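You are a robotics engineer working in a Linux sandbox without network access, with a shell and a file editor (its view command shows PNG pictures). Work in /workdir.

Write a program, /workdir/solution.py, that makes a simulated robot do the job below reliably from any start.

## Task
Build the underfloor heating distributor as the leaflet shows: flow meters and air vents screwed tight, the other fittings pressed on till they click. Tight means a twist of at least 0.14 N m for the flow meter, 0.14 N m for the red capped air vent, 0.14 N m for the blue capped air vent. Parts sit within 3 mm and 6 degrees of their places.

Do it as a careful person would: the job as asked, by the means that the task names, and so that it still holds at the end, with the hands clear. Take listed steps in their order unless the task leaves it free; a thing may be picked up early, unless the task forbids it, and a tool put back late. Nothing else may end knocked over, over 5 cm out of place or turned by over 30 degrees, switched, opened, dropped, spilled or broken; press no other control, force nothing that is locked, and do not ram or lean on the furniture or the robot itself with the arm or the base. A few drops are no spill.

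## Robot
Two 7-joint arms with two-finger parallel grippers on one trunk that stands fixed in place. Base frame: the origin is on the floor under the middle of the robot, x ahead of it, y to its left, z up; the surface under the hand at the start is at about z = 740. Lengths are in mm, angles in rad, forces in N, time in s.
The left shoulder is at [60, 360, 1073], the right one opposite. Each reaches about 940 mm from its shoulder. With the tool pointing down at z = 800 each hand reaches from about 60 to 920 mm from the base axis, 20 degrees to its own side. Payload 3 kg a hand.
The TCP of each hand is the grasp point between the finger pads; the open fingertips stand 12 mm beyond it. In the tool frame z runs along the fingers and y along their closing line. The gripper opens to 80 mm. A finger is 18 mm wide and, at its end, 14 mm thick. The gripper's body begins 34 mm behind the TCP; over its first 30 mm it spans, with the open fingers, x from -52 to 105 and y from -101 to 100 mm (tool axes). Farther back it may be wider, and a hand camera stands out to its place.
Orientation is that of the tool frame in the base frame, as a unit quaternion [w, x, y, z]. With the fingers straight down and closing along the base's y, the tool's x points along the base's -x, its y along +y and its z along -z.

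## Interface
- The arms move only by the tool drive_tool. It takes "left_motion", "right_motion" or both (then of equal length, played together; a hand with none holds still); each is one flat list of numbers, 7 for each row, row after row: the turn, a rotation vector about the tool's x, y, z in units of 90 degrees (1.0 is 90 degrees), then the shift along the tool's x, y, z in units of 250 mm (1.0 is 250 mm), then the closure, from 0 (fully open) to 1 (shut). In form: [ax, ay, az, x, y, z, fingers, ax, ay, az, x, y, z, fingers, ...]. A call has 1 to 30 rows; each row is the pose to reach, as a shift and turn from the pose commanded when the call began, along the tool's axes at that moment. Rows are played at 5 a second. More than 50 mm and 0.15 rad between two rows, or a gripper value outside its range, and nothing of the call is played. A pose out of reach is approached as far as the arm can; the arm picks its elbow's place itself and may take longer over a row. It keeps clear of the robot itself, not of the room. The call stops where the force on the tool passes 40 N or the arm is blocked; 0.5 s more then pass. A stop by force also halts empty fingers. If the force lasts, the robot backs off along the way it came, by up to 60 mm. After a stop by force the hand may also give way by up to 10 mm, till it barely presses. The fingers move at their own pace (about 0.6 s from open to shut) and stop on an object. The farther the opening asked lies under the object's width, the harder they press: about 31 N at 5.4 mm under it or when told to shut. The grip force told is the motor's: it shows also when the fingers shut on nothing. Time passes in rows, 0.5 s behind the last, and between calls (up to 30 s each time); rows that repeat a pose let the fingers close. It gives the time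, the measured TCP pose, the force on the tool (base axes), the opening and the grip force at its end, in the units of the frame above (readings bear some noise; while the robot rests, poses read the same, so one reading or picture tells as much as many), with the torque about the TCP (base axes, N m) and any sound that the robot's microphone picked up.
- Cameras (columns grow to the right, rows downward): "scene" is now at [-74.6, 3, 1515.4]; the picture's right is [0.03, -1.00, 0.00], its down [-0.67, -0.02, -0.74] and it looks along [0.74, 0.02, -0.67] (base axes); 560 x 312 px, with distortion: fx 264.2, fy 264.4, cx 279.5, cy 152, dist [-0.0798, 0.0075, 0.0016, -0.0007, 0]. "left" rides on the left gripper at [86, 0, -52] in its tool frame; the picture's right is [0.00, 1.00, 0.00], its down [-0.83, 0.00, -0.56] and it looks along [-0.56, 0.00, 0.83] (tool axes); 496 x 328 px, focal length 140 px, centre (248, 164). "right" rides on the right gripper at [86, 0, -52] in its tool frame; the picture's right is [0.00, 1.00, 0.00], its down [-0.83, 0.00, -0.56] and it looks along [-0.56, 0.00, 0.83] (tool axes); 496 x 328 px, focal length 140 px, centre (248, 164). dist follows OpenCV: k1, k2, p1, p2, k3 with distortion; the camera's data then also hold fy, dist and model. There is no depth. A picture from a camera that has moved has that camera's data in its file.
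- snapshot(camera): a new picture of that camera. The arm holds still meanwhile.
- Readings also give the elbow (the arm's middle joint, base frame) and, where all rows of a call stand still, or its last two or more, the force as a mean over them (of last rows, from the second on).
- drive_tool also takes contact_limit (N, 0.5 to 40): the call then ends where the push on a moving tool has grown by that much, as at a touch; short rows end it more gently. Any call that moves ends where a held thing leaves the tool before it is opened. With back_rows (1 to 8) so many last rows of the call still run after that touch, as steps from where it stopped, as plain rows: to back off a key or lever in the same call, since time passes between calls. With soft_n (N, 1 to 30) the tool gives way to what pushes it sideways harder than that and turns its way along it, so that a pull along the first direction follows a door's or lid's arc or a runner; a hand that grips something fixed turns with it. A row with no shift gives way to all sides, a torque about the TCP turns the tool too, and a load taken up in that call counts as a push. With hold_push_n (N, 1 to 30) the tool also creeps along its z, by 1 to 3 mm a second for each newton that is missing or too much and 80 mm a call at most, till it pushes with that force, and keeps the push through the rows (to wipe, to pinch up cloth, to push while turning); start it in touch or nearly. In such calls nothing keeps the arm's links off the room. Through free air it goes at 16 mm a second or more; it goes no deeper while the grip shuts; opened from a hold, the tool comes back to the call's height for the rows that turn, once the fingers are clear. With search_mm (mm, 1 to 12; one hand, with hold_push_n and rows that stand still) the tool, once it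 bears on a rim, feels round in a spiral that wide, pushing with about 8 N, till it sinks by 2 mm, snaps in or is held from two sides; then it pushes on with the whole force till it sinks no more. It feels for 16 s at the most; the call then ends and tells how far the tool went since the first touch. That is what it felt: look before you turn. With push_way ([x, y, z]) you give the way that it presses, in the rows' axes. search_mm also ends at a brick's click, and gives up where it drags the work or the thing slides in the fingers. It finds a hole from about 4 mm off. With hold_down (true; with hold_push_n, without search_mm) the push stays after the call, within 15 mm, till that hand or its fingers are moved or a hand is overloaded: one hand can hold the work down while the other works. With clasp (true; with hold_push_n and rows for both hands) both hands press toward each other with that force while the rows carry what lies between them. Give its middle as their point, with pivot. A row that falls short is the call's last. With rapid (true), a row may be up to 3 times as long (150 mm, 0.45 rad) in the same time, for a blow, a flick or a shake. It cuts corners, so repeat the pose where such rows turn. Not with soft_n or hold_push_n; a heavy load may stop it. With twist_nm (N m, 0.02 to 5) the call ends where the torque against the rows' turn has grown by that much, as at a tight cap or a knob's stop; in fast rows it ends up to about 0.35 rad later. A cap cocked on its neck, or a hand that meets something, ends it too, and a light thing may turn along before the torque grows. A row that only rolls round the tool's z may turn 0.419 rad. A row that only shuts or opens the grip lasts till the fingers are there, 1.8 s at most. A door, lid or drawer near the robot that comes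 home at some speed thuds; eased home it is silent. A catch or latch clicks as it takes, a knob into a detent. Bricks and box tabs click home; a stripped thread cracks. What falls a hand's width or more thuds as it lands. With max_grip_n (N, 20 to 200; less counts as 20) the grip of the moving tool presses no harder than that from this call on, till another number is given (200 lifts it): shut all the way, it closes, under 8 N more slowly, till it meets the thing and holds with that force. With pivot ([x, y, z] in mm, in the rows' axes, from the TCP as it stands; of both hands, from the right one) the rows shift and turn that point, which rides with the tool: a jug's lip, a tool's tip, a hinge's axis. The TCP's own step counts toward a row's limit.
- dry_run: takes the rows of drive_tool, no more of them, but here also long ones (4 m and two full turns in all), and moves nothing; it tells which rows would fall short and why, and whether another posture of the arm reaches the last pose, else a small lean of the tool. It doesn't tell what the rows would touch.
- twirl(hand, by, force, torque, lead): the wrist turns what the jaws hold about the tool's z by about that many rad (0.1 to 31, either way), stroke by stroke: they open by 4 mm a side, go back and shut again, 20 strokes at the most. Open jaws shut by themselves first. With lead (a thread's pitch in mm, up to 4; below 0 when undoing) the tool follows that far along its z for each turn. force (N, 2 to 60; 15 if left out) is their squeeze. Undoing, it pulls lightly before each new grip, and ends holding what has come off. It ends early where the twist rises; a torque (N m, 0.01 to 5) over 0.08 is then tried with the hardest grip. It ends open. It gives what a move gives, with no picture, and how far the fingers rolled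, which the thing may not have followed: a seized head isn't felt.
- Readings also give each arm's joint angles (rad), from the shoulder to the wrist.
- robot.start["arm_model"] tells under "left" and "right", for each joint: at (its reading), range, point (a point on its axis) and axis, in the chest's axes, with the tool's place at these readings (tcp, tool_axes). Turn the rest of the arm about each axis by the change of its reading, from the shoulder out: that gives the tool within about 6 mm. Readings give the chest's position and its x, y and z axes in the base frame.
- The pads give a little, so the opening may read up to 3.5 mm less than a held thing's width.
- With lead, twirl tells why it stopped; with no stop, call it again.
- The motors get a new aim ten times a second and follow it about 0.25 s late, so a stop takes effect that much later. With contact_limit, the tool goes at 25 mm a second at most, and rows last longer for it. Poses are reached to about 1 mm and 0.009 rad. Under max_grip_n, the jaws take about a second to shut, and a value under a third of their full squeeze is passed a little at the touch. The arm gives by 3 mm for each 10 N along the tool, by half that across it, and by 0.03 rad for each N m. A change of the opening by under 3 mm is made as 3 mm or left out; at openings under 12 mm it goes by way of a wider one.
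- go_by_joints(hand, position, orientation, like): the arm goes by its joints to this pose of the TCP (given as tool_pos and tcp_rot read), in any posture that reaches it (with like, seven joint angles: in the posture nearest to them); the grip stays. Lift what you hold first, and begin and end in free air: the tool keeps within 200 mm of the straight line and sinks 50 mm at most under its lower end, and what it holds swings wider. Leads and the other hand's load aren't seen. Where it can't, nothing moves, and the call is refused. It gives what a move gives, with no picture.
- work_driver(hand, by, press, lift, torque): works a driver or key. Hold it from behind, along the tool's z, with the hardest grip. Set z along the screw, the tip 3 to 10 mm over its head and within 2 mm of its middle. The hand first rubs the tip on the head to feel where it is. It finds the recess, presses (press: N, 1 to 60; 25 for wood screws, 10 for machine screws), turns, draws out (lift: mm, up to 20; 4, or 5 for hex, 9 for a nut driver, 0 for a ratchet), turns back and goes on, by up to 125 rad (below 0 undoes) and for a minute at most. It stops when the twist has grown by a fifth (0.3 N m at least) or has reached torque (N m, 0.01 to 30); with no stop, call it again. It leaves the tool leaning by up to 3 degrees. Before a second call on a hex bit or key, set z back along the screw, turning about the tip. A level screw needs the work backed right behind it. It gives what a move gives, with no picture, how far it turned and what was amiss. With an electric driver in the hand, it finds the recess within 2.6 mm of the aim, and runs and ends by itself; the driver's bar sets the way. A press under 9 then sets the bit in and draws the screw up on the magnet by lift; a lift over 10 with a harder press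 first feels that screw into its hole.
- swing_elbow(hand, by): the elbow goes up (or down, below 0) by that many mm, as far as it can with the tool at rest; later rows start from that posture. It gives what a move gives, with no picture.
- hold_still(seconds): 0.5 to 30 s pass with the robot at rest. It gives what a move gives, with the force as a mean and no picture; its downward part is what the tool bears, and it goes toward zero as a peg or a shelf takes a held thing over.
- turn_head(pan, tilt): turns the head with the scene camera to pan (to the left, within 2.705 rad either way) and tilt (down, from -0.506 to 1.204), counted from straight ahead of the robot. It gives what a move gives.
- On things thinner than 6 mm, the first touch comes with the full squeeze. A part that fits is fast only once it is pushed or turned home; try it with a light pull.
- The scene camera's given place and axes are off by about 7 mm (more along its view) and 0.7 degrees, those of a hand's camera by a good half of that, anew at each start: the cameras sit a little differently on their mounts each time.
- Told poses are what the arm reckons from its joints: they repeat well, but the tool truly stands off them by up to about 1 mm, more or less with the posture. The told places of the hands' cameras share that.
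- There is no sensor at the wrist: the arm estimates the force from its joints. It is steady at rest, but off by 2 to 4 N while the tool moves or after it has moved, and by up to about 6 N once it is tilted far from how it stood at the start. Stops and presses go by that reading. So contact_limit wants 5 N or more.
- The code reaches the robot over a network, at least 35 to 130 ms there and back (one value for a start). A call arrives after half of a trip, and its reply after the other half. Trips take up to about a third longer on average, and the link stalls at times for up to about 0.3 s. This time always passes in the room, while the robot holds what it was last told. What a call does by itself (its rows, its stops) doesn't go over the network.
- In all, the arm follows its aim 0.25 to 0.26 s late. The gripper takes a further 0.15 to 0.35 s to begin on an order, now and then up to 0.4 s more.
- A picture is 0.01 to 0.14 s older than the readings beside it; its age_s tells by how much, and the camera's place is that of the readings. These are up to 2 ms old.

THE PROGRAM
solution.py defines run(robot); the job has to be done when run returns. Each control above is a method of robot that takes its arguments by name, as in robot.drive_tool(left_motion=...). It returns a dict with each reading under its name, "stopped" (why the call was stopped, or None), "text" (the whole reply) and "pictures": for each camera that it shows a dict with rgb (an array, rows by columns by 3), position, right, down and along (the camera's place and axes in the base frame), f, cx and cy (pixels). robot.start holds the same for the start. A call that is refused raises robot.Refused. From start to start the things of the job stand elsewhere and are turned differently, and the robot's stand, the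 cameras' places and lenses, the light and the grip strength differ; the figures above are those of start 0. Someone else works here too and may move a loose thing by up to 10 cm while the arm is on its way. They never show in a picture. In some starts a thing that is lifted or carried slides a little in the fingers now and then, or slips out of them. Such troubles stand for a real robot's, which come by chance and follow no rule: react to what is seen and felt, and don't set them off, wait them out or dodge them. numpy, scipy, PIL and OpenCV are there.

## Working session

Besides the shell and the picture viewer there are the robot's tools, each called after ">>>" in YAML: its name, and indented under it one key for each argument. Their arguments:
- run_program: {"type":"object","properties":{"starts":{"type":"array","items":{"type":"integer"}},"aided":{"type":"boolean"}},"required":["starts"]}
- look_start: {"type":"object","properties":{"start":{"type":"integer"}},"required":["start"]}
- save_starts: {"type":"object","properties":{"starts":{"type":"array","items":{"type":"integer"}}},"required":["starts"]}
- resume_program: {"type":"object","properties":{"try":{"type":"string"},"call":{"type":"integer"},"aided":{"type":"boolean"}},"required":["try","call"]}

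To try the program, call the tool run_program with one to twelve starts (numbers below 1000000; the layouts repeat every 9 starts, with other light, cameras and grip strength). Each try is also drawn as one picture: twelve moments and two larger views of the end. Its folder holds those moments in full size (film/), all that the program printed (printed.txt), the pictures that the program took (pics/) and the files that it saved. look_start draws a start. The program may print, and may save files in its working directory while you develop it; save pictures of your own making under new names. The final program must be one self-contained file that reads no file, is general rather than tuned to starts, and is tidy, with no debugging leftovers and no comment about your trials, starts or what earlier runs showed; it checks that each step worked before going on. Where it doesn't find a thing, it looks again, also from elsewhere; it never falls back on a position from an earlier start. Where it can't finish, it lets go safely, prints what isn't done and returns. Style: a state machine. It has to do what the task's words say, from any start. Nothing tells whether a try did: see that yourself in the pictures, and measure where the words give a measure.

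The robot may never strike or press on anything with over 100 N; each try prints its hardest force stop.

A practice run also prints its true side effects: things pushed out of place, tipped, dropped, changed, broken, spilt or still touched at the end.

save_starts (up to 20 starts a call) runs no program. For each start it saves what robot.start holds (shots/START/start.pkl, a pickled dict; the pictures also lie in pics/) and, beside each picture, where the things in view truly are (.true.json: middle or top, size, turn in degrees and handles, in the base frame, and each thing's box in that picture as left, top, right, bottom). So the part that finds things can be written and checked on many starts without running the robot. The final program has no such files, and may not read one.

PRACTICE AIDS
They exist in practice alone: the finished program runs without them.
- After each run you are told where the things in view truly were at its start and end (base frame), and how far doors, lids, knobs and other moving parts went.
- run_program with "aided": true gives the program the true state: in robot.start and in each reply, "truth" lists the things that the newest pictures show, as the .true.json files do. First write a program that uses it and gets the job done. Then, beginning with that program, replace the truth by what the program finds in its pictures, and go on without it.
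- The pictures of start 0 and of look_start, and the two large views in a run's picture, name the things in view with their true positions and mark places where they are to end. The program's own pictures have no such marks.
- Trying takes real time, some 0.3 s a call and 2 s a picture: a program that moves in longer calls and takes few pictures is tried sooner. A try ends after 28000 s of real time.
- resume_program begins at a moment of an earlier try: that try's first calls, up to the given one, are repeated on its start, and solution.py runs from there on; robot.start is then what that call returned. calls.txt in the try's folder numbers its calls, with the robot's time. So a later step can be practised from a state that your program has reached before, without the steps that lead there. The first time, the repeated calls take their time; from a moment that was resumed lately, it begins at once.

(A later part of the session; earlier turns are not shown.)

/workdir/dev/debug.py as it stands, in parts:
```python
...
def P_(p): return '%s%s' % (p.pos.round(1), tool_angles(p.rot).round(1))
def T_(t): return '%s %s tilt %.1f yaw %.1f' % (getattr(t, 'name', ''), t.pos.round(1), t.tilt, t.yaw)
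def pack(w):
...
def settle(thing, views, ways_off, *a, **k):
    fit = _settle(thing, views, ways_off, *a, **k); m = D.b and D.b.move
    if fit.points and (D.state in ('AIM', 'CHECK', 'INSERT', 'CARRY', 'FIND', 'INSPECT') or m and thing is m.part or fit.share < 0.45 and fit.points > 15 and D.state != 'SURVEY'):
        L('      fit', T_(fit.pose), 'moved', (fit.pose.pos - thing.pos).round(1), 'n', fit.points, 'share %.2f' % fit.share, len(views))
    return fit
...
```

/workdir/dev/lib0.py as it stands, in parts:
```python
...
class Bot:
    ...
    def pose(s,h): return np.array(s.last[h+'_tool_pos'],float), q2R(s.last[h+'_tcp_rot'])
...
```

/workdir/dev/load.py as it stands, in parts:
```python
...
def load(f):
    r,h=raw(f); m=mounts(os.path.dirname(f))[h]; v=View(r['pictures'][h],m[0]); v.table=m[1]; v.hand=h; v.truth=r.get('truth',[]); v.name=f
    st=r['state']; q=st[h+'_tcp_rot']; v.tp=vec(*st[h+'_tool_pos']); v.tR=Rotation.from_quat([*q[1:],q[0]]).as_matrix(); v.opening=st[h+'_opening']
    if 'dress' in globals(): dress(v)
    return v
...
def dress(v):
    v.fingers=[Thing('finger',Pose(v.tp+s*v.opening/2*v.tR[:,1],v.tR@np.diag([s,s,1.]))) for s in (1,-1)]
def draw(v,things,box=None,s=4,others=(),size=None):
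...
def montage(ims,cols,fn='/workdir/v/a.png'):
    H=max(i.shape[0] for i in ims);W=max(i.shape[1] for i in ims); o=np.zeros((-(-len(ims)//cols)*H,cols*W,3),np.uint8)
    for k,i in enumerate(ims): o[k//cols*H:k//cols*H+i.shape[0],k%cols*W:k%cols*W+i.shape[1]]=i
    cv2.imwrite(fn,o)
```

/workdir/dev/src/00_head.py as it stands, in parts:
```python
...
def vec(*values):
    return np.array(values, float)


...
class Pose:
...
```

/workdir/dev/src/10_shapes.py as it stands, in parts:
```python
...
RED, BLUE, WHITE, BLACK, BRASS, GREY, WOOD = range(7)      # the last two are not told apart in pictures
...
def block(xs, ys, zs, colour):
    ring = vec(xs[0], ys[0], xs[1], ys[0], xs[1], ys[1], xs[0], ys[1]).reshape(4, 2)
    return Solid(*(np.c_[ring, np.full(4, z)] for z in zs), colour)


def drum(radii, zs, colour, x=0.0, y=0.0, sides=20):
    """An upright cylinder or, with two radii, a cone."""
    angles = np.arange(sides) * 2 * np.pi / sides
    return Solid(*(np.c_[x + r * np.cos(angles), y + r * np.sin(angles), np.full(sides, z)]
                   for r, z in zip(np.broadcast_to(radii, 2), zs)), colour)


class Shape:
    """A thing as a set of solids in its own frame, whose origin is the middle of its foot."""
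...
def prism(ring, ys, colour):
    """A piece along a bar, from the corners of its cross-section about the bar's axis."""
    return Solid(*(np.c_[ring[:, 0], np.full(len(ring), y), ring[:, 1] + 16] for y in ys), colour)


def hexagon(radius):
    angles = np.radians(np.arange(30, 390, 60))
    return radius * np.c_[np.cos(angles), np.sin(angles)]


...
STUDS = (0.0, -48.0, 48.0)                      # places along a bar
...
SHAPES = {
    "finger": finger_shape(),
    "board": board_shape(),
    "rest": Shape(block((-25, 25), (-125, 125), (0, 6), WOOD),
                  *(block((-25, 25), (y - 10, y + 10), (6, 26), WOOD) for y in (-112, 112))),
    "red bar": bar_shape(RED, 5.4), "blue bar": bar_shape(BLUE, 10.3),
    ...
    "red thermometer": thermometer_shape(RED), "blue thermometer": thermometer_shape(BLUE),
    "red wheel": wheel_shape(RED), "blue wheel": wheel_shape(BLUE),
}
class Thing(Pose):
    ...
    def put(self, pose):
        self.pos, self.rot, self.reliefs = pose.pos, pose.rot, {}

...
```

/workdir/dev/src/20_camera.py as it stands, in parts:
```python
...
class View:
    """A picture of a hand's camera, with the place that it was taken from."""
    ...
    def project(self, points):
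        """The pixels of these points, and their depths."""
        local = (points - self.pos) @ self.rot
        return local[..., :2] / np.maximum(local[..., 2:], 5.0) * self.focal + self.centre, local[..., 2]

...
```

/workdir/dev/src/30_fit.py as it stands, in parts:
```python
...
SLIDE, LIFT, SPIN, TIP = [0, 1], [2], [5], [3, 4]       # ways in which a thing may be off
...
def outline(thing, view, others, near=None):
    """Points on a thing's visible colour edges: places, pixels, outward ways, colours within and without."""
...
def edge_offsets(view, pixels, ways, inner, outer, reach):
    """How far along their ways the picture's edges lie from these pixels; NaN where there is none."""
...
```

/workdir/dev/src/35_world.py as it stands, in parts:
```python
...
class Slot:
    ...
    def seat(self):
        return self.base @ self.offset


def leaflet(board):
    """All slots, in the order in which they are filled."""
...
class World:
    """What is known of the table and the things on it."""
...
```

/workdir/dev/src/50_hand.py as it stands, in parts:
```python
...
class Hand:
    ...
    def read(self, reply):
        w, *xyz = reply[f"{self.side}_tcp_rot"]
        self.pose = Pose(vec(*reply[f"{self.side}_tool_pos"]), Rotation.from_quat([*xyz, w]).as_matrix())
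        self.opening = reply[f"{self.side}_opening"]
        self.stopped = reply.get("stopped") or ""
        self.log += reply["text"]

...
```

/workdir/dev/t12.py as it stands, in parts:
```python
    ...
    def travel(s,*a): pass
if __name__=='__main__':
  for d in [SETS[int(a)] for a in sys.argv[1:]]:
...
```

```bash
cd /workdir; grep -n "MOVE\|TROUBLE" runs/026_start4/log.txt | cut -c1-170; awk '/MOVE left clamp/{f=1} f{print}' runs/026_start4/log.txt | grep "CHECK  \|PRESS  \|INSERT  \|CARRY  " | grep -v -- "->" | head -36 | cut -c1-215
```

```text
45:   72.0 c43 PLAN     MOVE right actuator [ 838.5 -258.1  740.2] tilt 0.0 yaw 169.6 pick [ 837.8 -258.1  775.6][ 4.6 10.   0. ] place [ 582.1 -205.4  775.6][ 0. 10.  0.
67:  105.2 c55 PLAN     MOVE left red vent [717.1 168.6 740.2] tilt 0.0 yaw 179.7 pick [717.1 168.6 770.7][-45.3  -0.    0. ] place [582.9 124.6 770.7][-45.  -0.   0.] AS
89:  127.5 c67 PLAN     MOVE right blue vent [ 752.4 -177.6  740.2] tilt 0.0 yaw -109.2 pick [ 752.4 -177.6  770.7][70.8 -0.   0. ] place [ 582.7 -115.4  770.7][60. -0.  
111:  149.6 c79 PLAN     MOVE left flow meter [772.8 130.9 740.2] tilt 0.0 yaw 85.2 pick [772.6 131.1 781.6][-64.8   5.    0. ] place [582.7  34.9 781.6][-60.   5.  -0.] 
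133:  171.6 c91 PLAN     MOVE right blue bar [ 928.7 -291.4  766.2] tilt 0.0 yaw -0.5 pick [ 924.3 -267.3  785.1][-82.8 -14.1  28.9] place [709.8  -1.4 799.5][-90. -16.  
173:  210.7 c110 PLAN     MOVE left red bar [929.2 235.5 766.2] tilt 0.0 yaw 0.4 pick [924.5 261.7 785. ][ 79.6 -19.3 -29.8] place [805.8   0.8 827.4][ 90. -22.   0.] slo
212:  243.8 c128 PLAN     MOVE left clamp [691.9 241.2 740.2] tilt 0.0 yaw -31.3 pick [691.6 241.4 758.6][-31.3   5.    0. ] place [805.5  62.5 858.6][-0.  5.  0.] slot s
246:  276.1 c145 PLAN     MOVE right clamp [ 578.4 -348.2  740.2] tilt 0.0 yaw -8.2 pick [ 578.1 -348.2  758.6][-8.2  5.   0. ] place [ 805.4 -113.5  858.6][-0.  5.  0.] 
279:  304.4 c161 PLAN     MOVE right clamp [ 748.  -494.1  740.2] tilt 0.0 yaw -2.5 pick [ 748.  -494.1  757.2][-2.5 -0.   0. ] place [ 709.7 -113.5  829.2][-0. -0.  0.] 
313:  334.6 c178 PLAN     MOVE left clamp [654.2 433.5 740.2] tilt 0.0 yaw -142.1 pick [654.2 433.5 757.2][37.9 -0.   0. ] place [709.8  62.5 829.2][-0. -0.  0.] slot sco
347:  368.0 c195 PLAN     MOVE right flow meter [582.7  35.2 740.2] tilt 0.0 yaw 89.9 pick [581.2  34.3 786.2][29.9 30.   0. ] place [804.3 -27.2 886.2][30. 30.  0.] slot
414:  502.0 c245 PLAN     MOVE left flow meter [798.7 226.5 740.2] tilt 0.0 yaw 119.1 pick [797.9 227.8 786.3][-60.9  25.   -0. ] place [804.5 -73.6 886.3][-30.  25.   0.
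531:  690.1 c345 PLAN     MOVE left flow meter [837.  350.5 740.2] tilt 0.0 yaw 157.0 pick [835.8 350.9 781.4][-23.  20.  -0.] place [804.8  22.3 881.4][-30.  20.   0.] s
598:  828.9 c395 PLAN     MOVE right actuator [ 583.  -205.9  740.2] tilt 0.0 yaw 165.1 pick [ 583.  -205.9  775.7][30.1 -0.   0. ] place [709.8 -24.7 847.7][30. -0.  0.]
631:  856.0 c411 PLAN     MOVE right actuator [ 774.3 -258.9  740.2] tilt 0.0 yaw -161.9 pick [ 774.3 -258.9  775.7][63.1 -0.   0. ] place [709.8 -72.7 847.7][60. -0.  0.
664:  881.8 c427 PLAN     MOVE right actuator [ 859.8 -363.6  740.2] tilt 0.0 yaw -169.4 pick [ 858.8 -362.9  775.4][-34.4  20.    0. ] place [709.2  24.3 847.4][-60.  20
683:  899.5 c437 CARRY    TROUBLE
700:  912.0 c446 PLAN     MOVE right actuator [ 856.7 -332.   740.2] tilt 0.0 yaw 152.2 pick [ 855.8 -331.8  775.5][-12.8  15.    0. ] place [709.4  24.1 847.5][-60.  15.
733:  942.9 c462 PLAN     MOVE right blue vent [ 582.8 -114.9  740.2] tilt 0.0 yaw -120.3 pick [ 582.8 -114.9  774.7][14.7  0.   0. ] place [ 709.7 -154.7  846.7][15. -0.
812: 1074.1 c515 PLAN     MOVE right red vent [583.  123.1 740.2] tilt 0.0 yaw -179.9 pick [582.7 123.  774.6][15.1  5.   0. ] place [ 805.4 -156.4  874.6][15.  5.  0.] s
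879: 1207.7 c565 PLAN     MOVE left red thermometer [704.9 306.2 740.2] tilt 0.0 yaw -23.2 pick [704.3 306.9 758.5][-53.2  15.   -0. ] place [805.6 101.1 858.5][-75.  15.
913: 1240.5 c582 PLAN     MOVE right blue thermometer [ 697.2 -322.4  740.2] tilt 0.0 yaw -75.2 pick [ 697.1 -322.7  762.6][59.8  5.   0. ] place [709.8 101.5 834.6][75. 
946: 1271.8 c598 PLAN     MOVE right red wheel [ 787.6 -427.9  740.2] tilt 0.0 yaw -160.0 pick [ 787.6 -427.9  758.7][35. -0.  0.] place [ 582.7 -175.4  758.7][30. -0.  0
968: 1294.0 c610 PLAN     MOVE left red wheel [ 583.5 -176.1  740.2] tilt 0.0 yaw -165.1 pick [ 583.3 -175.8  758.6][-45.1   5.   -0. ] place [805.7 146.4 858.6][-45.   5
1083: 1345.3 c646 CHECK    TROUBLE
1090: 1346.8 c649 PLAN     MOVE left red wheel [806.9 147.3 840.3] tilt 0.0 yaw -0.0 pick [806.4 147.8 858.8][-45.  10.  -0.] place [805.5 146.6 858.6][-45.  10.  -0.] sl
1243: 1382.3 c692 INSERT   TROUBLE
  261.9 c138 CARRY       drive l 13  [805.9  63.2 884.9] [-0.1  5.2 -0.2] o 19.1 F [0.0, 0.8, -2.0] Tz -0.01 
  265.6 c139 INSERT      drive l 14 {'contact_limit': 8.0} [805.8  62.4 860.6] [-0.1  5.2  0.3] o 19.1 F [1.2, 0.0, 1.4] Tz 0.06 ['stopped in row 14 (left hand): the force on the tool changed by as much as was asked
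  265.6 c139 INSERT   rise 0.8 off [0.7 0.2] tries 16
  269.1 c140 PRESS       drive l 17 {'contact_limit': 28} [805.3  62.7 859.5] [-0.1  5.3  0.1] o 19.1 F [2.3, 0.7, 3.1] Tz 0.12 ['heard: snap', 'stopped in row 15 (left hand): the force on the tool changed by as muc
  269.1 c140 PRESS    rise -0.3
  271.8 c143 CHECK       look 49 bar clamp [806.0, 63.0] z841.0 tilt 0 yaw -90.0
  271.8 c143 CHECK          fit clamp [806.   62.2 840. ] tilt 0.2 yaw -0.1 moved [ 0.   0.  -0.6] n 55 share 0.80 1
  294.7 c155 CARRY       drive r 17  [ 804.1 -113.2  885.4] [-0.2  5.  -0.2] o 19.1 F [-1.1, -0.6, 0.0] Tz -0.23 
  298.4 c156 INSERT      drive r 14 {'contact_limit': 8.0} [ 806.1 -113.4  861.2] [0.1 4.6 0.3] o 19.1 F [-0.4, -0.3, 1.6] Tz 0.02 ['stopped in row 14 (right hand): the force on the tool changed by as much as was as
  298.4 c156 INSERT   rise 1.1 off [1.1 0.4] tries 16
  301.7 c157 PRESS       drive r 17 {'contact_limit': 28} [ 805.7 -113.5  860.1] [0.  4.7 0. ] o 19.1 F [0.3, 0.1, 0.5] Tz -0.1 ['heard: snap', 'stopped in row 14 (right hand): the force on the tool changed by as mu
  301.7 c157 PRESS    rise 0.0
  304.4 c160 CHECK       look 54 bar clamp [806.0, -113.0] z841.0 tilt 0 yaw -90.0
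  304.4 c160 CHECK          fit clamp [ 805.8 -113.8  840.5] tilt 0.1 yaw -0.0 moved [0. 0. 0.] n 55 share 0.95 1
  321.3 c171 CARRY       drive r 18  [ 708.4 -112.9  857.6] [-0.   0.1  0.2] o 19.1 F [-0.4, 0.0, 0.7] Tz -0.07 
  325.1 c172 INSERT      drive r 14 {'contact_limit': 8.0} [ 709.3 -113.7  831.5] [-0.   0.5  0.3] o 19.1 F [1.2, 0.9, 0.7] Tz -0.07 ['stopped in row 14 (right hand): the force on the tool changed by as much as was 
  325.1 c172 INSERT   rise 0.5 off [ 0.8 -0.1] tries 16
  328.3 c173 PRESS       drive r 17 {'contact_limit': 28} [ 709.7 -113.3  830.1] [ 0.   0.1 -0.2] o 19.1 F [1.4, 0.6, 3.4] Tz -0.02 ['heard: snap', 'stopped in row 13 (right hand): the force on the tool changed by a
  328.3 c173 PRESS    rise -0.9
  331.0 c176 CHECK       look 59 bar clamp [710.0, -113.0] z813.0 tilt 0 yaw -90.0
  331.0 c176 CHECK          fit clamp [ 709.3 -113.6  812.8] tilt 0.3 yaw 0.0 moved [ 0.   0.  -0.1] n 55 share 0.98 1
  354.4 c188 CARRY       drive l 18  [707.7  61.9 855.3] [-0.1 -0.5  0.1] o 19.1 F [0.4, -0.1, -1.0] Tz 0.17 
  357.6 c189 INSERT      drive l 14 {'contact_limit': 8.0} [708.8  62.9 832. ] [-0.1 -0.3  0.1] o 19.1 F [0.9, 0.3, 2.0] Tz 0.14 ['stopped in row 12 (left hand): the force on the tool changed by as much as was asked
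  357.6 c189 INSERT   rise 1.0 off [ 0.5 -0.1] tries 16
  360.9 c190 PRESS       drive l 17 {'contact_limit': 28} [708.9  62.8 830.9] [-0.1 -0.2 -0.1] o 19.1 F [-0.8, 1.0, 3.6] Tz 0.08 ['heard: snap', 'stopped in row 14 (left hand): the force on the tool changed by as mu
  360.9 c190 PRESS    rise -0.1
  363.8 c193 CHECK       look 64 bar clamp [710.0, 63.0] z813.0 tilt 0 yaw -90.0
  363.8 c193 CHECK          fit clamp [710.   63.  812.1] tilt 0.2 yaw 179.9 moved [0. 0. 0.] n 55 share 0.98 1
  384.9 c205 CARRY       drive r 13  [804.6 -26.5 911.9] [30.1 29.9  0.1] o 14.0 F [-0.1, 1.7, 0.5] Tz -0.04 
  387.5 c206 INSERT      drive r 14 {'contact_limit': 8.0} [804.  -27.5 892.1] [30.2 30.3 -0.1] o 14.0 F [-0.2, 0.4, 1.3] Tz 0.04 ['stopped in row 9 (right hand): the force on the tool changed by as much as was aske
  387.5 c206 INSERT   rise 5.5 off [0.1 0.2] tries 16
  497.7 c243 CHECK       look 69 flow meter [806.0, -26.0] z840.0 tilt 0 yaw -72.0
  497.7 c243 CHECK          fit flow meter [805.8 -26.6 840.5] tilt 0.0 yaw -0.0 moved [0.  0.  0.5] n 123 share 0.76 1
  521.2 c255 CARRY       drive l 20  [804.7 -74.1 917.7] [-30.3  25.3   0.2] o 13.8 F [1.8, 0.0, -0.2] Tz 0.04 
  524.6 c256 INSERT      drive l 15 {'contact_limit': 8.0} [804.7 -73.2 891.9] [-29.8  25.   -0. ] o 13.8 F [1.4, 0.2, 1.0] Tz 0.03 ['stopped in row 13 (left hand): the force on the tool changed by as much as was as
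  524.6 c256 INSERT   rise 6.0 off [-0.  -0.1] tries 16
```

```bash
cd /workdir; cat > dev/lg.py <<'E'
import sys,re
# lg.py run from_line to_line [drop-regex]
L=open('/workdir/runs/%s/log.txt'%sys.argv[1]).read().split('\n'); a,b=int(sys.argv[2]),int(sys.argv[3]); drop=sys.argv[4] if len(sys.argv)>4 else 'XXXX'
prev=None; out=[]
for l in L[a-1:b]:
    if '->' in l or 'every row is in' in l or re.search(drop,l): continue
    l=re.sub(r"stopped in row (\d+) \(\w+ hand\): the ",r"@\1 ",l); l=l.replace('force on the tool changed by as much as was asked','touch').replace('torque grew by the amount asked','twist').replace("'contact_limit': ",'cl').replace("'max_grip_n': ",'g').replace("'twist_nm': ",'tw')
    l=re.sub(r' +',' ',l); l=re.sub(r'^ ?[\d.]+ ','',l); l=l.replace('[ ','[').replace(' ]',']')
    if ' fit ' in l and out and ' fit ' in out[-1] and l.split()[1] in('INSERT','CARRY') and out[-1].split()[1]==l.split()[1]: out[-1]=l[:200]; continue
    out.append(l[:200])
print('\n'.join(out))
E
python3 dev/lg.py 026_start4 968 1110; grep -n "pop\|crack\|thud" runs/026_start*/log.txt | cut -c1-60,150-260
```

```text
c610 PLAN MOVE left red wheel [583.5 -176.1 740.2] tilt 0.0 yaw -165.1 pick [583.3 -175.8 758.6][-45.1 5. -0.] place [805.7 146.4 858.6][-45. 5. 0.] slot score 5.8
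c611 AIM drive l 18 [774. 115.1 879.3] [-45. 4.9 0.2] o 60.0 F [-0.2, 0.2, 0.2] Tz 0.11 
c612 AIM look 126
c613 AIM drive l 5 [805.3 145.5 891.3] [-45. 5.2 -0.1] o 60.0 F [0.8, -1.6, -1.0] Tz 0.04 
c614 AIM look 127
c614 AIM fit red bar [807.3 -24.3 805.2] tilt 0.0 yaw -0.0 moved [1.5 2. -2.9] n 174 share 0.50 2
c615 PICK drive l 15 [582.2 -175.7 825.] [-45.5 5.1 0.] o 54.1 F [0.7, -0.6, -1.2] Tz 0.03 
c616 PICK look 128
c616 PICK fit red wheel [583. -175.4 740.2] tilt 0.0 yaw -165.1 moved [-0.5 0.6 0.] n 90 share 0.84 1
c617 PICK drive l 8 {cl8.0} [583. -174.7 758.7] [-44.9 4.8 -0.4] o 54.1 F [0.4, -1.2, -2.0] Tz 0.14 
c618 PICK look 129
c618 PICK fit red wheel [583. -175.1 740.2] tilt 0.0 yaw -165.1 moved [0. 0.3 0.] n 95 share 0.72 1
c618 PICK fit red wheel [582.8 -175. 740.4] tilt 0.0 yaw -165.1 moved [-0.2 0.4 0.3] n 185 share 0.78 2
c619 PICK drive l 2 {g200} [583.1 -174.6 758.7] [-44.9 4.8 -0.4] o 38.6 F [0.5, -1.1, -2.2] Tz 0.13 
c619 PICK hold [1.4 -0. 18.2] planned [1.3 0. 18.4]
c620 CARRY drive l 20 [805.4 148.4 892.9] [-45. 5. 0.2] o 38.6 F [0.6, -0.7, -0.4] Tz 0.07 
c621 INSERT drive l 15 {cl8.0} [808.3 148.1 868.8] [-45. 4.7 -0.2] o 38.6 F [2.2, 0.1, -0.4] Tz 0.09 ['@9 touch']
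c622 INSERT drive l 2 [808. 148.2 872.1] [-45. 4.7 -0.2] o 38.6 F [1.1, 0.5, -2.0] Tz -0.07 
c623 INSERT look 130
c623 INSERT fit red wheel [807.3 148.8 853.9] tilt 0.4 yaw -165.0 moved [0.4 -0.4 -0.4] n 78 share 0.71 1
c623 INSERT rise 16.7 off [-0.2 0.8] tries 15
c624 INSERT drive l 14 {cl8.0} [808. 147. 868.9] [-45. 4.2 0.1] o 38.6 F [0.3, -0.9, 0.8] Tz 0.02 ['@5 touch']
c625 INSERT drive l 2 [808. 147.1 872.1] [-45. 4.3 0.2] o 38.6 F [0.3, -1.3, -0.1] Tz -0.04 
c626 INSERT look 131
c626 INSERT fit red wheel [806.7 148.5 854.6] tilt 1.1 yaw -165.0 moved [-1.1 1.1 0.8] n 79 share 0.68 1
c626 INSERT rise 17.4 off [-0.5 0.] tries 13
c627 INSERT drive l 14 {cl8.0} [808.8 147.6 869.] [-45. 5. 0.2] o 38.6 F [0.8, -0.8, 1.5] Tz 0.05 ['@5 touch']
c628 INSERT drive l 2 [808.5 147.2 872.2] [-45. 5. 0.2] o 38.6 F [0.8, -0.8, 0.4] Tz -0.06 
c629 INSERT look 132
c629 INSERT fit red wheel [808.3 147.5 854.2] tilt 0.9 yaw -165.0 moved [0.5 -0.5 -0.4] n 78 share 0.76 1
c629 INSERT rise 17.0 off [0.6 -0.5] tries 11
c630 INSERT drive l 14 {cl8.0} [808.3 147.2 868.8] [-45.1 4.6 -0.2] o 38.6 F [1.7, -0.9, 0.9] Tz -0.01 ['@7 touch']
c631 INSERT drive l 2 [807.1 148.3 871.9] [-45.1 4.6 -0.2] o 38.6 F [0.5, -1.0, -0.6] Tz -0.03 
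c632 INSERT look 133
c632 INSERT fit red wheel [805.6 149.7 854.6] tilt 1.7 yaw -165.1 moved [-0.4 0.4 0.3] n 82 share 0.67 1
c632 INSERT rise 17.3 off [-1.5 1.3] tries 9
c633 INSERT drive l 14 {cl8.0} [809.5 146.4 869.] [-45. 6.2 0.1] o 38.6 F [0.8, 1.2, -1.2] Tz -0.07 ['@7 touch']
c634 INSERT drive l 2 [809.5 146.5 871.8] [-45. 6.2 0.1] o 38.6 F [0.9, 0.5, -2.7] Tz -0.1 
c635 INSERT look 134
c635 INSERT fit red wheel [808.7 147.3 854.] tilt 1.3 yaw -165.0 moved [-0.5 0.5 0.2] n 82 share 0.72 1
c635 INSERT rise 16.8 off [1. -0.6] tries 8
c636 INSERT drive l 14 {cl8.0} [809.3 149.8 869.] [-45. 4.6 0.] o 38.6 F [-0.2, 0.0, -0.4] Tz -0.03 ['@5 touch']
c637 INSERT drive l 2 [809. 149.8 871.9] [-45. 4.6 0.2] o 38.6 F [-0.1, -1.2, -1.7] Tz -0.04 
c638 INSERT look 135
c638 INSERT fit red wheel [807.8 151.1 854.5] tilt 1.3 yaw -165.0 moved [0.2 -0.2 -0.2] n 82 share 0.76 1
c638 INSERT rise 17.2 off [0.6 2.6] tries 7
c639 INSERT drive l 14 {cl8.0} [807.8 150.1 868.9] [-45.5 5.7 -0.2] o 38.6 F [1.9, -1.0, -1.9] Tz 0.1 ['@8 touch']
c640 INSERT drive l 2 [807.8 150. 872.] [-45.5 5.7 -0.2] o 38.6 F [2.0, -0.5, -2.9] Tz 0.08 
c641 INSERT look 136
c641 INSERT fit red wheel [806.3 151.4 854.9] tilt 1.3 yaw -165.5 moved [-1. 1. 0.7] n 82 share 0.71 1
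c641 INSERT rise 17.7 off [-0.8 3.] tries 6
c642 INSERT drive l 14 {cl8.0} [806. 148.3 860.4] [-44.7 7.1 0.] o 38.6 F [1.1, -0.8, 0.4] Tz 0.13 ['@9 touch']
c642 INSERT rise 6.1 off [-2.6 1.3] tries 5
c643 PRESS drive l 17 {cl28} [806. 148.1 858.9] [-44.6 7.3 -0.1] o 38.6 F [-2.6, 0.6, 1.4] Tz 0.1 ['heard: snap', '@14 touch']
c643 PRESS rise 4.6
c644 RELEASE drive l 2 [805.9 148.1 858.9] [-44.7 7.4 0.1] o 48.5 F [1.0, -0.4, -0.2] Tz 0.09 
c645 RELEASE drive l 4 [806.3 149. 890.9] [-44.6 7.5 -0.] o 48.5 F [-0.2, 1.9, -0.5] Tz 0.08 
c646 CHECK look 137
c646 CHECK fit red wheel [807.4 148.2 840.3] tilt 0.0 yaw -0.0 moved [0. 0. 3.1] n 86 share 0.64 1
c646 CHECK TROUBLE
c647 RECOVER drive l 4 [806.1 149. 891.6] [-44.7 7.4 0.1] o 48.5 F [-0.2, 1.6, -1.1] Tz 0.05 
c648 RECOVER look 138
c648 RECOVER fit red wheel [806.9 147.3 840.3] tilt 0.0 yaw -0.0 moved [-0.6 -0.9 0.] n 84 share 0.79 1
c649 PLAN MOVE left red wheel [806.9 147.3 840.3] tilt 0.0 yaw -0.0 pick [806.4 147.8 858.8][-45. 10. -0.] place [805.5 146.6 858.6][-45. 10. -0.] slot score 9.6
c650 AIM drive l 5 [773.7 114.5 894.3] [-45.2 9.8 0.4] o 59.6 F [0.4, -0.8, -1.4] Tz 0.05 
c651 AIM look 139
c652 AIM drive l 5 [804.9 147.3 891.8] [-45.2 10.1 -0.3] o 59.6 F [0.3, 0.4, -0.4] Tz 0.11 
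c653 AIM look 140
c653 AIM fit red bar [809.4 -24. 805.1] tilt 0.0 yaw -0.0 moved [3.6 2.3 -3.1] n 91 share 0.69 2
c654 PICK drive l 4 [806.4 146.7 892.3] [-45.2 10. -0.2] o 53.6 F [0.4, -0.4, -0.3] Tz 0.17 
c655 PICK look 141
c655 PICK fit red wheel [806.9 147.2 840.3] tilt 0.0 yaw -0.0 moved [0. -0.1 0.] n 84 share 0.77 1
c656 PICK drive l 6 {cl8.0} [806.5 148.3 858.8] [-44.7 10. -0.2] o 53.6 F [0.0, 0.3, 0.1] Tz 0.04 
c657 PICK look 142
c657 PICK fit red wheel [807.1 147.3 840.3] tilt 0.0 yaw -0.0 moved [0.2 0.1 0.] n 91 share 0.69 1
c657 PICK fit red wheel [806.4 147.7 840.7] tilt 0.0 yaw -0.0 moved [-0.5 0.5 0.4] n 175 share 0.70 2
c658 PICK drive l 2 {g200} [806.2 147.8 858.9] [-44.7 10. -0.1] o 38.6 F [-1.3, 0.2, -0.7] Tz 0.03 
c658 PICK hold [2.9 -0. 17.9] planned [2.6 0. 18.3]
c659 CARRY drive l 5 [807.6 144.2 886.8] [-45.5 9.9 1.1] o 38.4 F [-4.1, -5.3, -8.0] Tz -0.17 ['heard: pop, pop']
c660 INSERT drive l 15 {cl8.0} [807.2 144.8 884.5] [-45.4 10. 0.1] o 38.4 F [-0.4, -0.9, -4.6] Tz -0.11 ['@3 touch']
runs/026_start0/log.txt:438:  528.1 c255 RECOVER     drive lop, pop, pop']
runs/026_start4/log.txt:1108: 1358.3 c659 CARRY       drive : pop, pop']
```

```bash
cd /workdir/dev; cat > pk.py <<'E'
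exec(open('/workdir/dev/load.py').read())
def unpack(d):
    g = lambda t: Thing(t[0], Pose(t[1], t[2])); w = World(d['table'])
    if d['board']:
        w.board = g(d['board']); w.slots = leaflet(w.board)
        w.rests, w.loose, w.missing = ([g(t) for t in d[k]] for k in ('rests', 'loose', 'missing'))
        for s, (filled, t) in zip(w.slots, d['slots']): s.filled = filled; s.part.put(g(t))
    return w
def pk(run,n):
    f=glob.glob('/workdir/runs/%s/%03d_*.pk'%(run,n))[0]; d=pickle.load(open(f,'rb')); p=dict(d['picture']); p['rgb']=cv2.imdecode(p['rgb'],1)
    m=d['mount']
    if not m.any():
        for g in sorted(glob.glob('/workdir/runs/%s/plan_*.pk'%run))[:1]: m=pickle.load(open(g,'rb'))['mounts'][d['side']]
    v=View(p,m); v.tp,v.tR=d['pose']; v.opening=d['opening']; dress(v); v.world=unpack(d['world']); v.table=v.world.table; v.truth=d['truth']; v.hand=d['side']; v.name=f
    v.part=d['part'] and Thing(d['part'][0],Pose(*d['part'][1:])); return v
def T_(t): return '%s %s tilt %.1f yaw %.1f' % (getattr(t, 'name', ''), t.pos.round(1), t.tilt, t.yaw)
def around(v,p,r):
    c,d=v.project(p); s=r*v.focal/d; return np.int32([c[0]-s,c[1]-s,c[0]+s,c[1]+s])
E
cat > t14.py <<'E'
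exec(open('pk.py').read())
ims=[]
for run,ns in (('026_start4',(126,127)),('026_start1',(0,0))):
    if not ns[0]:
        import re
        L=open('/workdir/runs/%s/log.txt'%run).read(); k=[m.start() for m in re.finditer(r'MOVE \w+ red wheel.*slot',L)][0]; ns=[int(x) for x in re.findall(r'look (\d+)',L[k:])[:2]]
    for n in ns:
        v=pk(run,n); w=v.world; s=[s for s in w.slots if s.name=='red wheel'][0]
        ims.append(draw(v,[s.base],around(v,s.seat.pos,45),others=w.things,size=560))
montage(ims,2)
E
python3 t14.py
```

```text
(no output)
```

View /workdir/v/a.png

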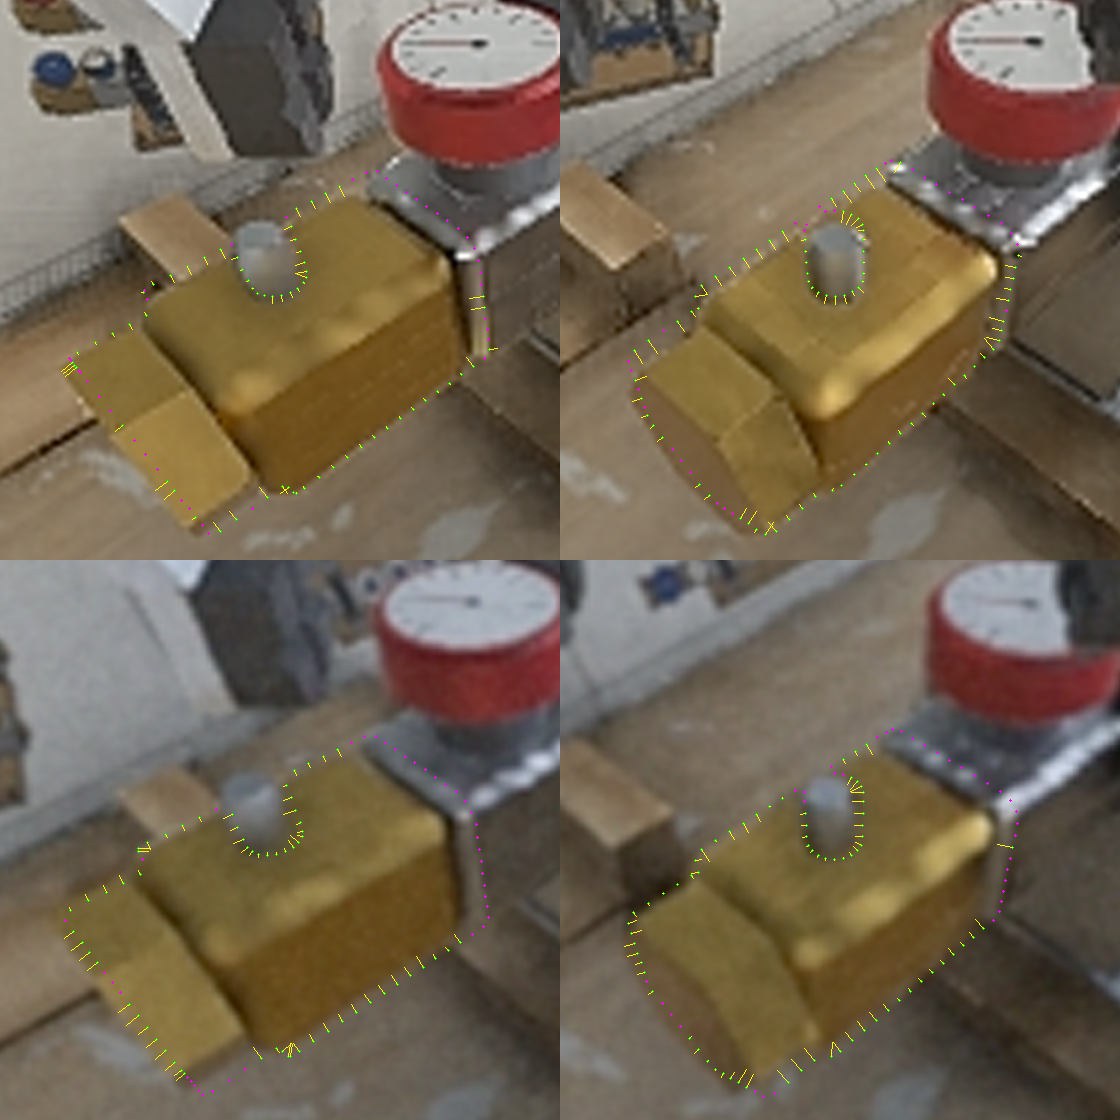

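```bash
cd /workdir/dev; cat > t15.py <<'E'
exec(open('pk.py').read())
import re
def pairs(names,runs):
    out=[]
    for run in runs:
        L=open('/workdir/runs/%s/log.txt'%run).read()
        for name in names:
            ks=[m.start() for m in re.finditer(r'MOVE \w+ %s .*slot'%name,L)][:1]
            for k in ks:
                ns=[int(x) for x in re.findall(r'look (\d+)',L[k:])[:2]]; V=[pk(run,n) for n in ns]
                s=[s for s in V[0].world.slots if not s.filled][0]; out.append((run,s,V))
    return out
def mk(colour,stud,p):
    def sq(h,c): return vec(h,h-c,h-c,h,c-h,h,-h,h-c,-h,c-h,c-h,-h,h-c,-h,h,c-h).reshape(8,2)
    return Shape(prism(sq(16,p['c']),(p['y0'],p['y1']),GREY), prism(sq(p['h'],p['cb']),(p['y1'],p['y2']),BRASS),
        prism(hexagon(p['nr']),(p['y2'],p['y3']),BRASS), prism(hexagon(p['pr']),(p['py'],p['y0']),BRASS),
        *(block((x, x + 0.3), (-p['by'], p['by']), (16-p['bz'], 16+p['bz']), colour) for x in (-16.3, 16)),
        *(block((-20, 20), (y - 2, y + 2), (2, 29), GREY) for y in (-74, 74)),
        *(drum(p['ring'], (32, 32.3), colour, y=y) for y in STUDS),
        *(drum(stud, (32.3, p['st']), BRASS, y=y) for y in STUDS),
        *(drum(9.5, (-18, 0), GREY, y=y) for y in STUDS),
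        drum(p['vr'], (32, p['vt']), BRASS, y=p['vy']), drum(p['dr'], (32, p['dt']), BRASS, y=p['dy']),
        drum(p['wr'], (16+p['h'], p['wt']), GREY, y=p['wy']))
p=dict(c=3,y0=-146,y1=149,h=15.5,cb=3,y2=189,y3=203.5,nr=18,pr=12.6,py=-157.3,by=66,bz=9,ring=13.2,st=41,vr=4.4,vt=41,vy=-130,dr=4.5,dt=41,dy=126.5,wr=4,wt=41.8,wy=172.5)
if __name__=='__main__':
    D=pairs(['flow meter','actuator','red vent','blue vent','red thermometer','blue thermometer','red wheel','blue wheel'],['026_start1','026_start3','026_start4'])
    print(len(D))
    def setp(p): SHAPES['red bar']=mk(RED,5.4,p); SHAPES['blue bar']=mk(BLUE,10.3,p)
    poses=[Pose(s.base.pos,s.base.rot) for _,s,_ in D]
    def cost(p,which):
        setp(p); tot=0;n=0
        for k in which:
            run,s,V=D[k]; t=Thing(s.base.name,poses[k]); oth=[u for u in V[0].world.things if u is not s.base and np.linalg.norm(u.middle-s.seat.pos)<u.shape.radius+80]
            for v in V:
                P,px,w,i,o=outline(t,v,oth,(s.seat.pos,50)); d=edge_offsets(v,px,w,i,o,2.5); d=np.where(np.isfinite(d),d,9); tot+=np.sum(d*d/(d*d+.6)); n+=len(d)
        return tot/n
    grp=lambda *names:[k for k,(r,s,V) in enumerate(D) if s.name.split()[-1] in names]
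    G={('y1','h','cb','y2','y3','nr','wr','wt','wy','dr','dt','dy'):grp('wheel','thermometer'),('y0','pr','py','vr','vt','vy'):grp('vent'),('ring','st','bz'):grp('meter','actuator')}
    for step in (1.,.6,.3):
        setp(p)
        for k,(run,s,V) in enumerate(D):
            f=settle(Thing(s.base.name,poses[k]),V,SLIDE+LIFT,[u for u in V[0].world.things if u is not s.base]); poses[k]=f.pose
            if step<.5: print(run,s.name,(f.pose.pos-s.base.pos).round(1),f.points,round(f.share,2))
        for keys,which in G.items():
            best=cost(p,which)
            for key in keys:
                for sg in (1,-1):
                    for it in range(4):
                        q=dict(p); q[key]+=sg*step; c=cost(q,which)
                        if c<best-2e-4: best,p=c,q
                        else: break
            print(round(best,3),{k:round(p[k],1) for k in keys},flush=True)
E
time python3 t15.py
```

```text
22
0.4 {'y1': 149, 'h': 15.5, 'cb': 4.0, 'y2': 189, 'y3': 203.5, 'nr': 17.0, 'wr': 4, 'wt': 41.8, 'wy': 172.5, 'dr': 4.5, 'dt': 40.0, 'dy': 126.5}
0.351 {'y0': -150.0, 'pr': 10.6, 'py': -157.3, 'vr': 4.4, 'vt': 41, 'vy': -130}
0.256 {'ring': 13.2, 'st': 41, 'bz': 9}
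0.388 {'y1': 149.6, 'h': 15.5, 'cb': 4.0, 'y2': 189, 'y3': 203.5, 'nr': 16.4, 'wr': 4, 'wt': 41.8, 'wy': 172.5, 'dr': 4.5, 'dt': 40.0, 'dy': 126.5}
0.341 {'y0': -149.4, 'pr': 10.6, 'py': -157.3, 'vr': 3.8, 'vt': 41, 'vy': -130}
0.254 {'ring': 13.2, 'st': 41, 'bz': 9}
026_start1 flow meter [ 1.2 -0.9 -0.3] 766 0.73
026_start1 actuator [ 0.3 -0.3 -0.1] 871 0.73
026_start1 red vent [-0.2 -0.6  0.1] 350 0.64
026_start1 blue vent [ 0.1 -0.9 -0.3] 317 0.5
026_start1 red thermometer [-0.7  1.3  0.5] 323 0.47
026_start1 blue thermometer [-0.3 -2.1 -0.4] 263 0.68
026_start1 red wheel [-0.5  1.8  1.2] 255 0.73
026_start3 flow meter [ 0.3 -0.6 -0.3] 774 0.77
026_start3 actuator [-0.1  0.2  0.2] 984 0.73
026_start3 red vent [ 0.  -1.1 -0.3] 397 0.67
026_start3 blue vent [ 1.  -0.4 -1.1] 391 0.59
026_start3 red thermometer [-1.1 -0.1  1.5] 363 0.65
026_start3 blue thermometer [ 1.3 -1.7 -0.5] 274 0.69
026_start3 red wheel [-0.7 -0.3  1.2] 256 0.7
026_start3 blue wheel [-0.  -1.1  1.2] 256 0.68
026_start4 flow meter [-0.  -0.4 -0.1] 761 0.75
026_start4 actuator [-0.2 -0.  -0.1] 851 0.77
026_start4 red vent [ 0.4  1.3 -0.3] 320 0.74
026_start4 blue vent [ 0.3  0.  -0.2] 330 0.64
026_start4 red thermometer [-1.4  2.   0.8] 379 0.6
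026_start4 blue thermometer [ 0.1 -2.   0.7] 264 0.68
026_start4 red wheel [-1.6  1.7  1. ] 273 0.66
0.39 {'y1': 149.6, 'h': 15.5, 'cb': 4.3, 'y2': 188.7, 'y3': 203.5, 'nr': 16.4, 'wr': 4, 'wt': 41.8, 'wy': 172.5, 'dr': 4.5, 'dt': 40.0, 'dy': 126.5}
0.319 {'y0': -149.1, 'pr': 10.6, 'py': -157.3, 'vr': 4.1, 'vt': 41, 'vy': -130}
0.254 {'ring': 13.2, 'st': 41, 'bz': 9}
real	0m24.549s
user	0m34.215s
sys	0m1.665s
```

```bash
cd /workdir/dev; cat > t16.py <<'E'
__name__='x'
exec(open('t15.py').read())
p.update(y0=-149.5,y1=149.6,cb=4.2,y2=188.7,nr=16.4,pr=10.6,vr=4.1,dt=40)
SHAPES['red bar']=mk(RED,5.4,p); SHAPES['blue bar']=mk(BLUE,10.3,p)
D=pairs(['blue vent','red thermometer','red wheel'],['026_start3'])+pairs(['red vent','blue thermometer','red wheel'],['026_start4'])
ims=[]
for run,s,V in D:
    oth=[u for u in V[0].world.things if u is not s.base]
    f=settle(Thing(s.base.name,s.base),V,SLIDE+LIFT,oth); print(run,s.name,(f.pose.pos-s.base.pos).round(1),s.base.pos.round(1),[t['centre'] for t in V[0].truth if s.base.name.split()[0]+' banded' in t['name']])
    for v in V: ims.append(draw(v,[f.pose],around(v,s.seat.pos,42),others=oth,size=400))
montage(ims,4)
E
python3 t16.py
```

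```text
026_start3 blue vent [ 1.  -0.4 -1.2] [709.6  75.2 779.7] [[710.0, 99.0, 792.0]]
026_start3 red thermometer [-1.  -0.   1.6] [805.6  74.7 807.7] [[806.0, 98.0, 820.0]]
026_start3 red wheel [-0.8 -0.3  1.3] [805.6  74.7 807.7] [[806.0, 98.0, 820.0]]
026_start4 red vent [ 0.4  1.3 -0.3] [805.8 -26.3 808.2] [[806.0, -1.0, 820.0]]
026_start4 blue thermometer [ 0.3 -1.5  0.3] [709.8 -24.7 780.2] [[710.0, -1.0, 792.0]]
026_start4 red wheel [-1.8  1.7  1.1] [805.8 -26.3 808.2] [[806.0, -2.0, 820.0]]
```

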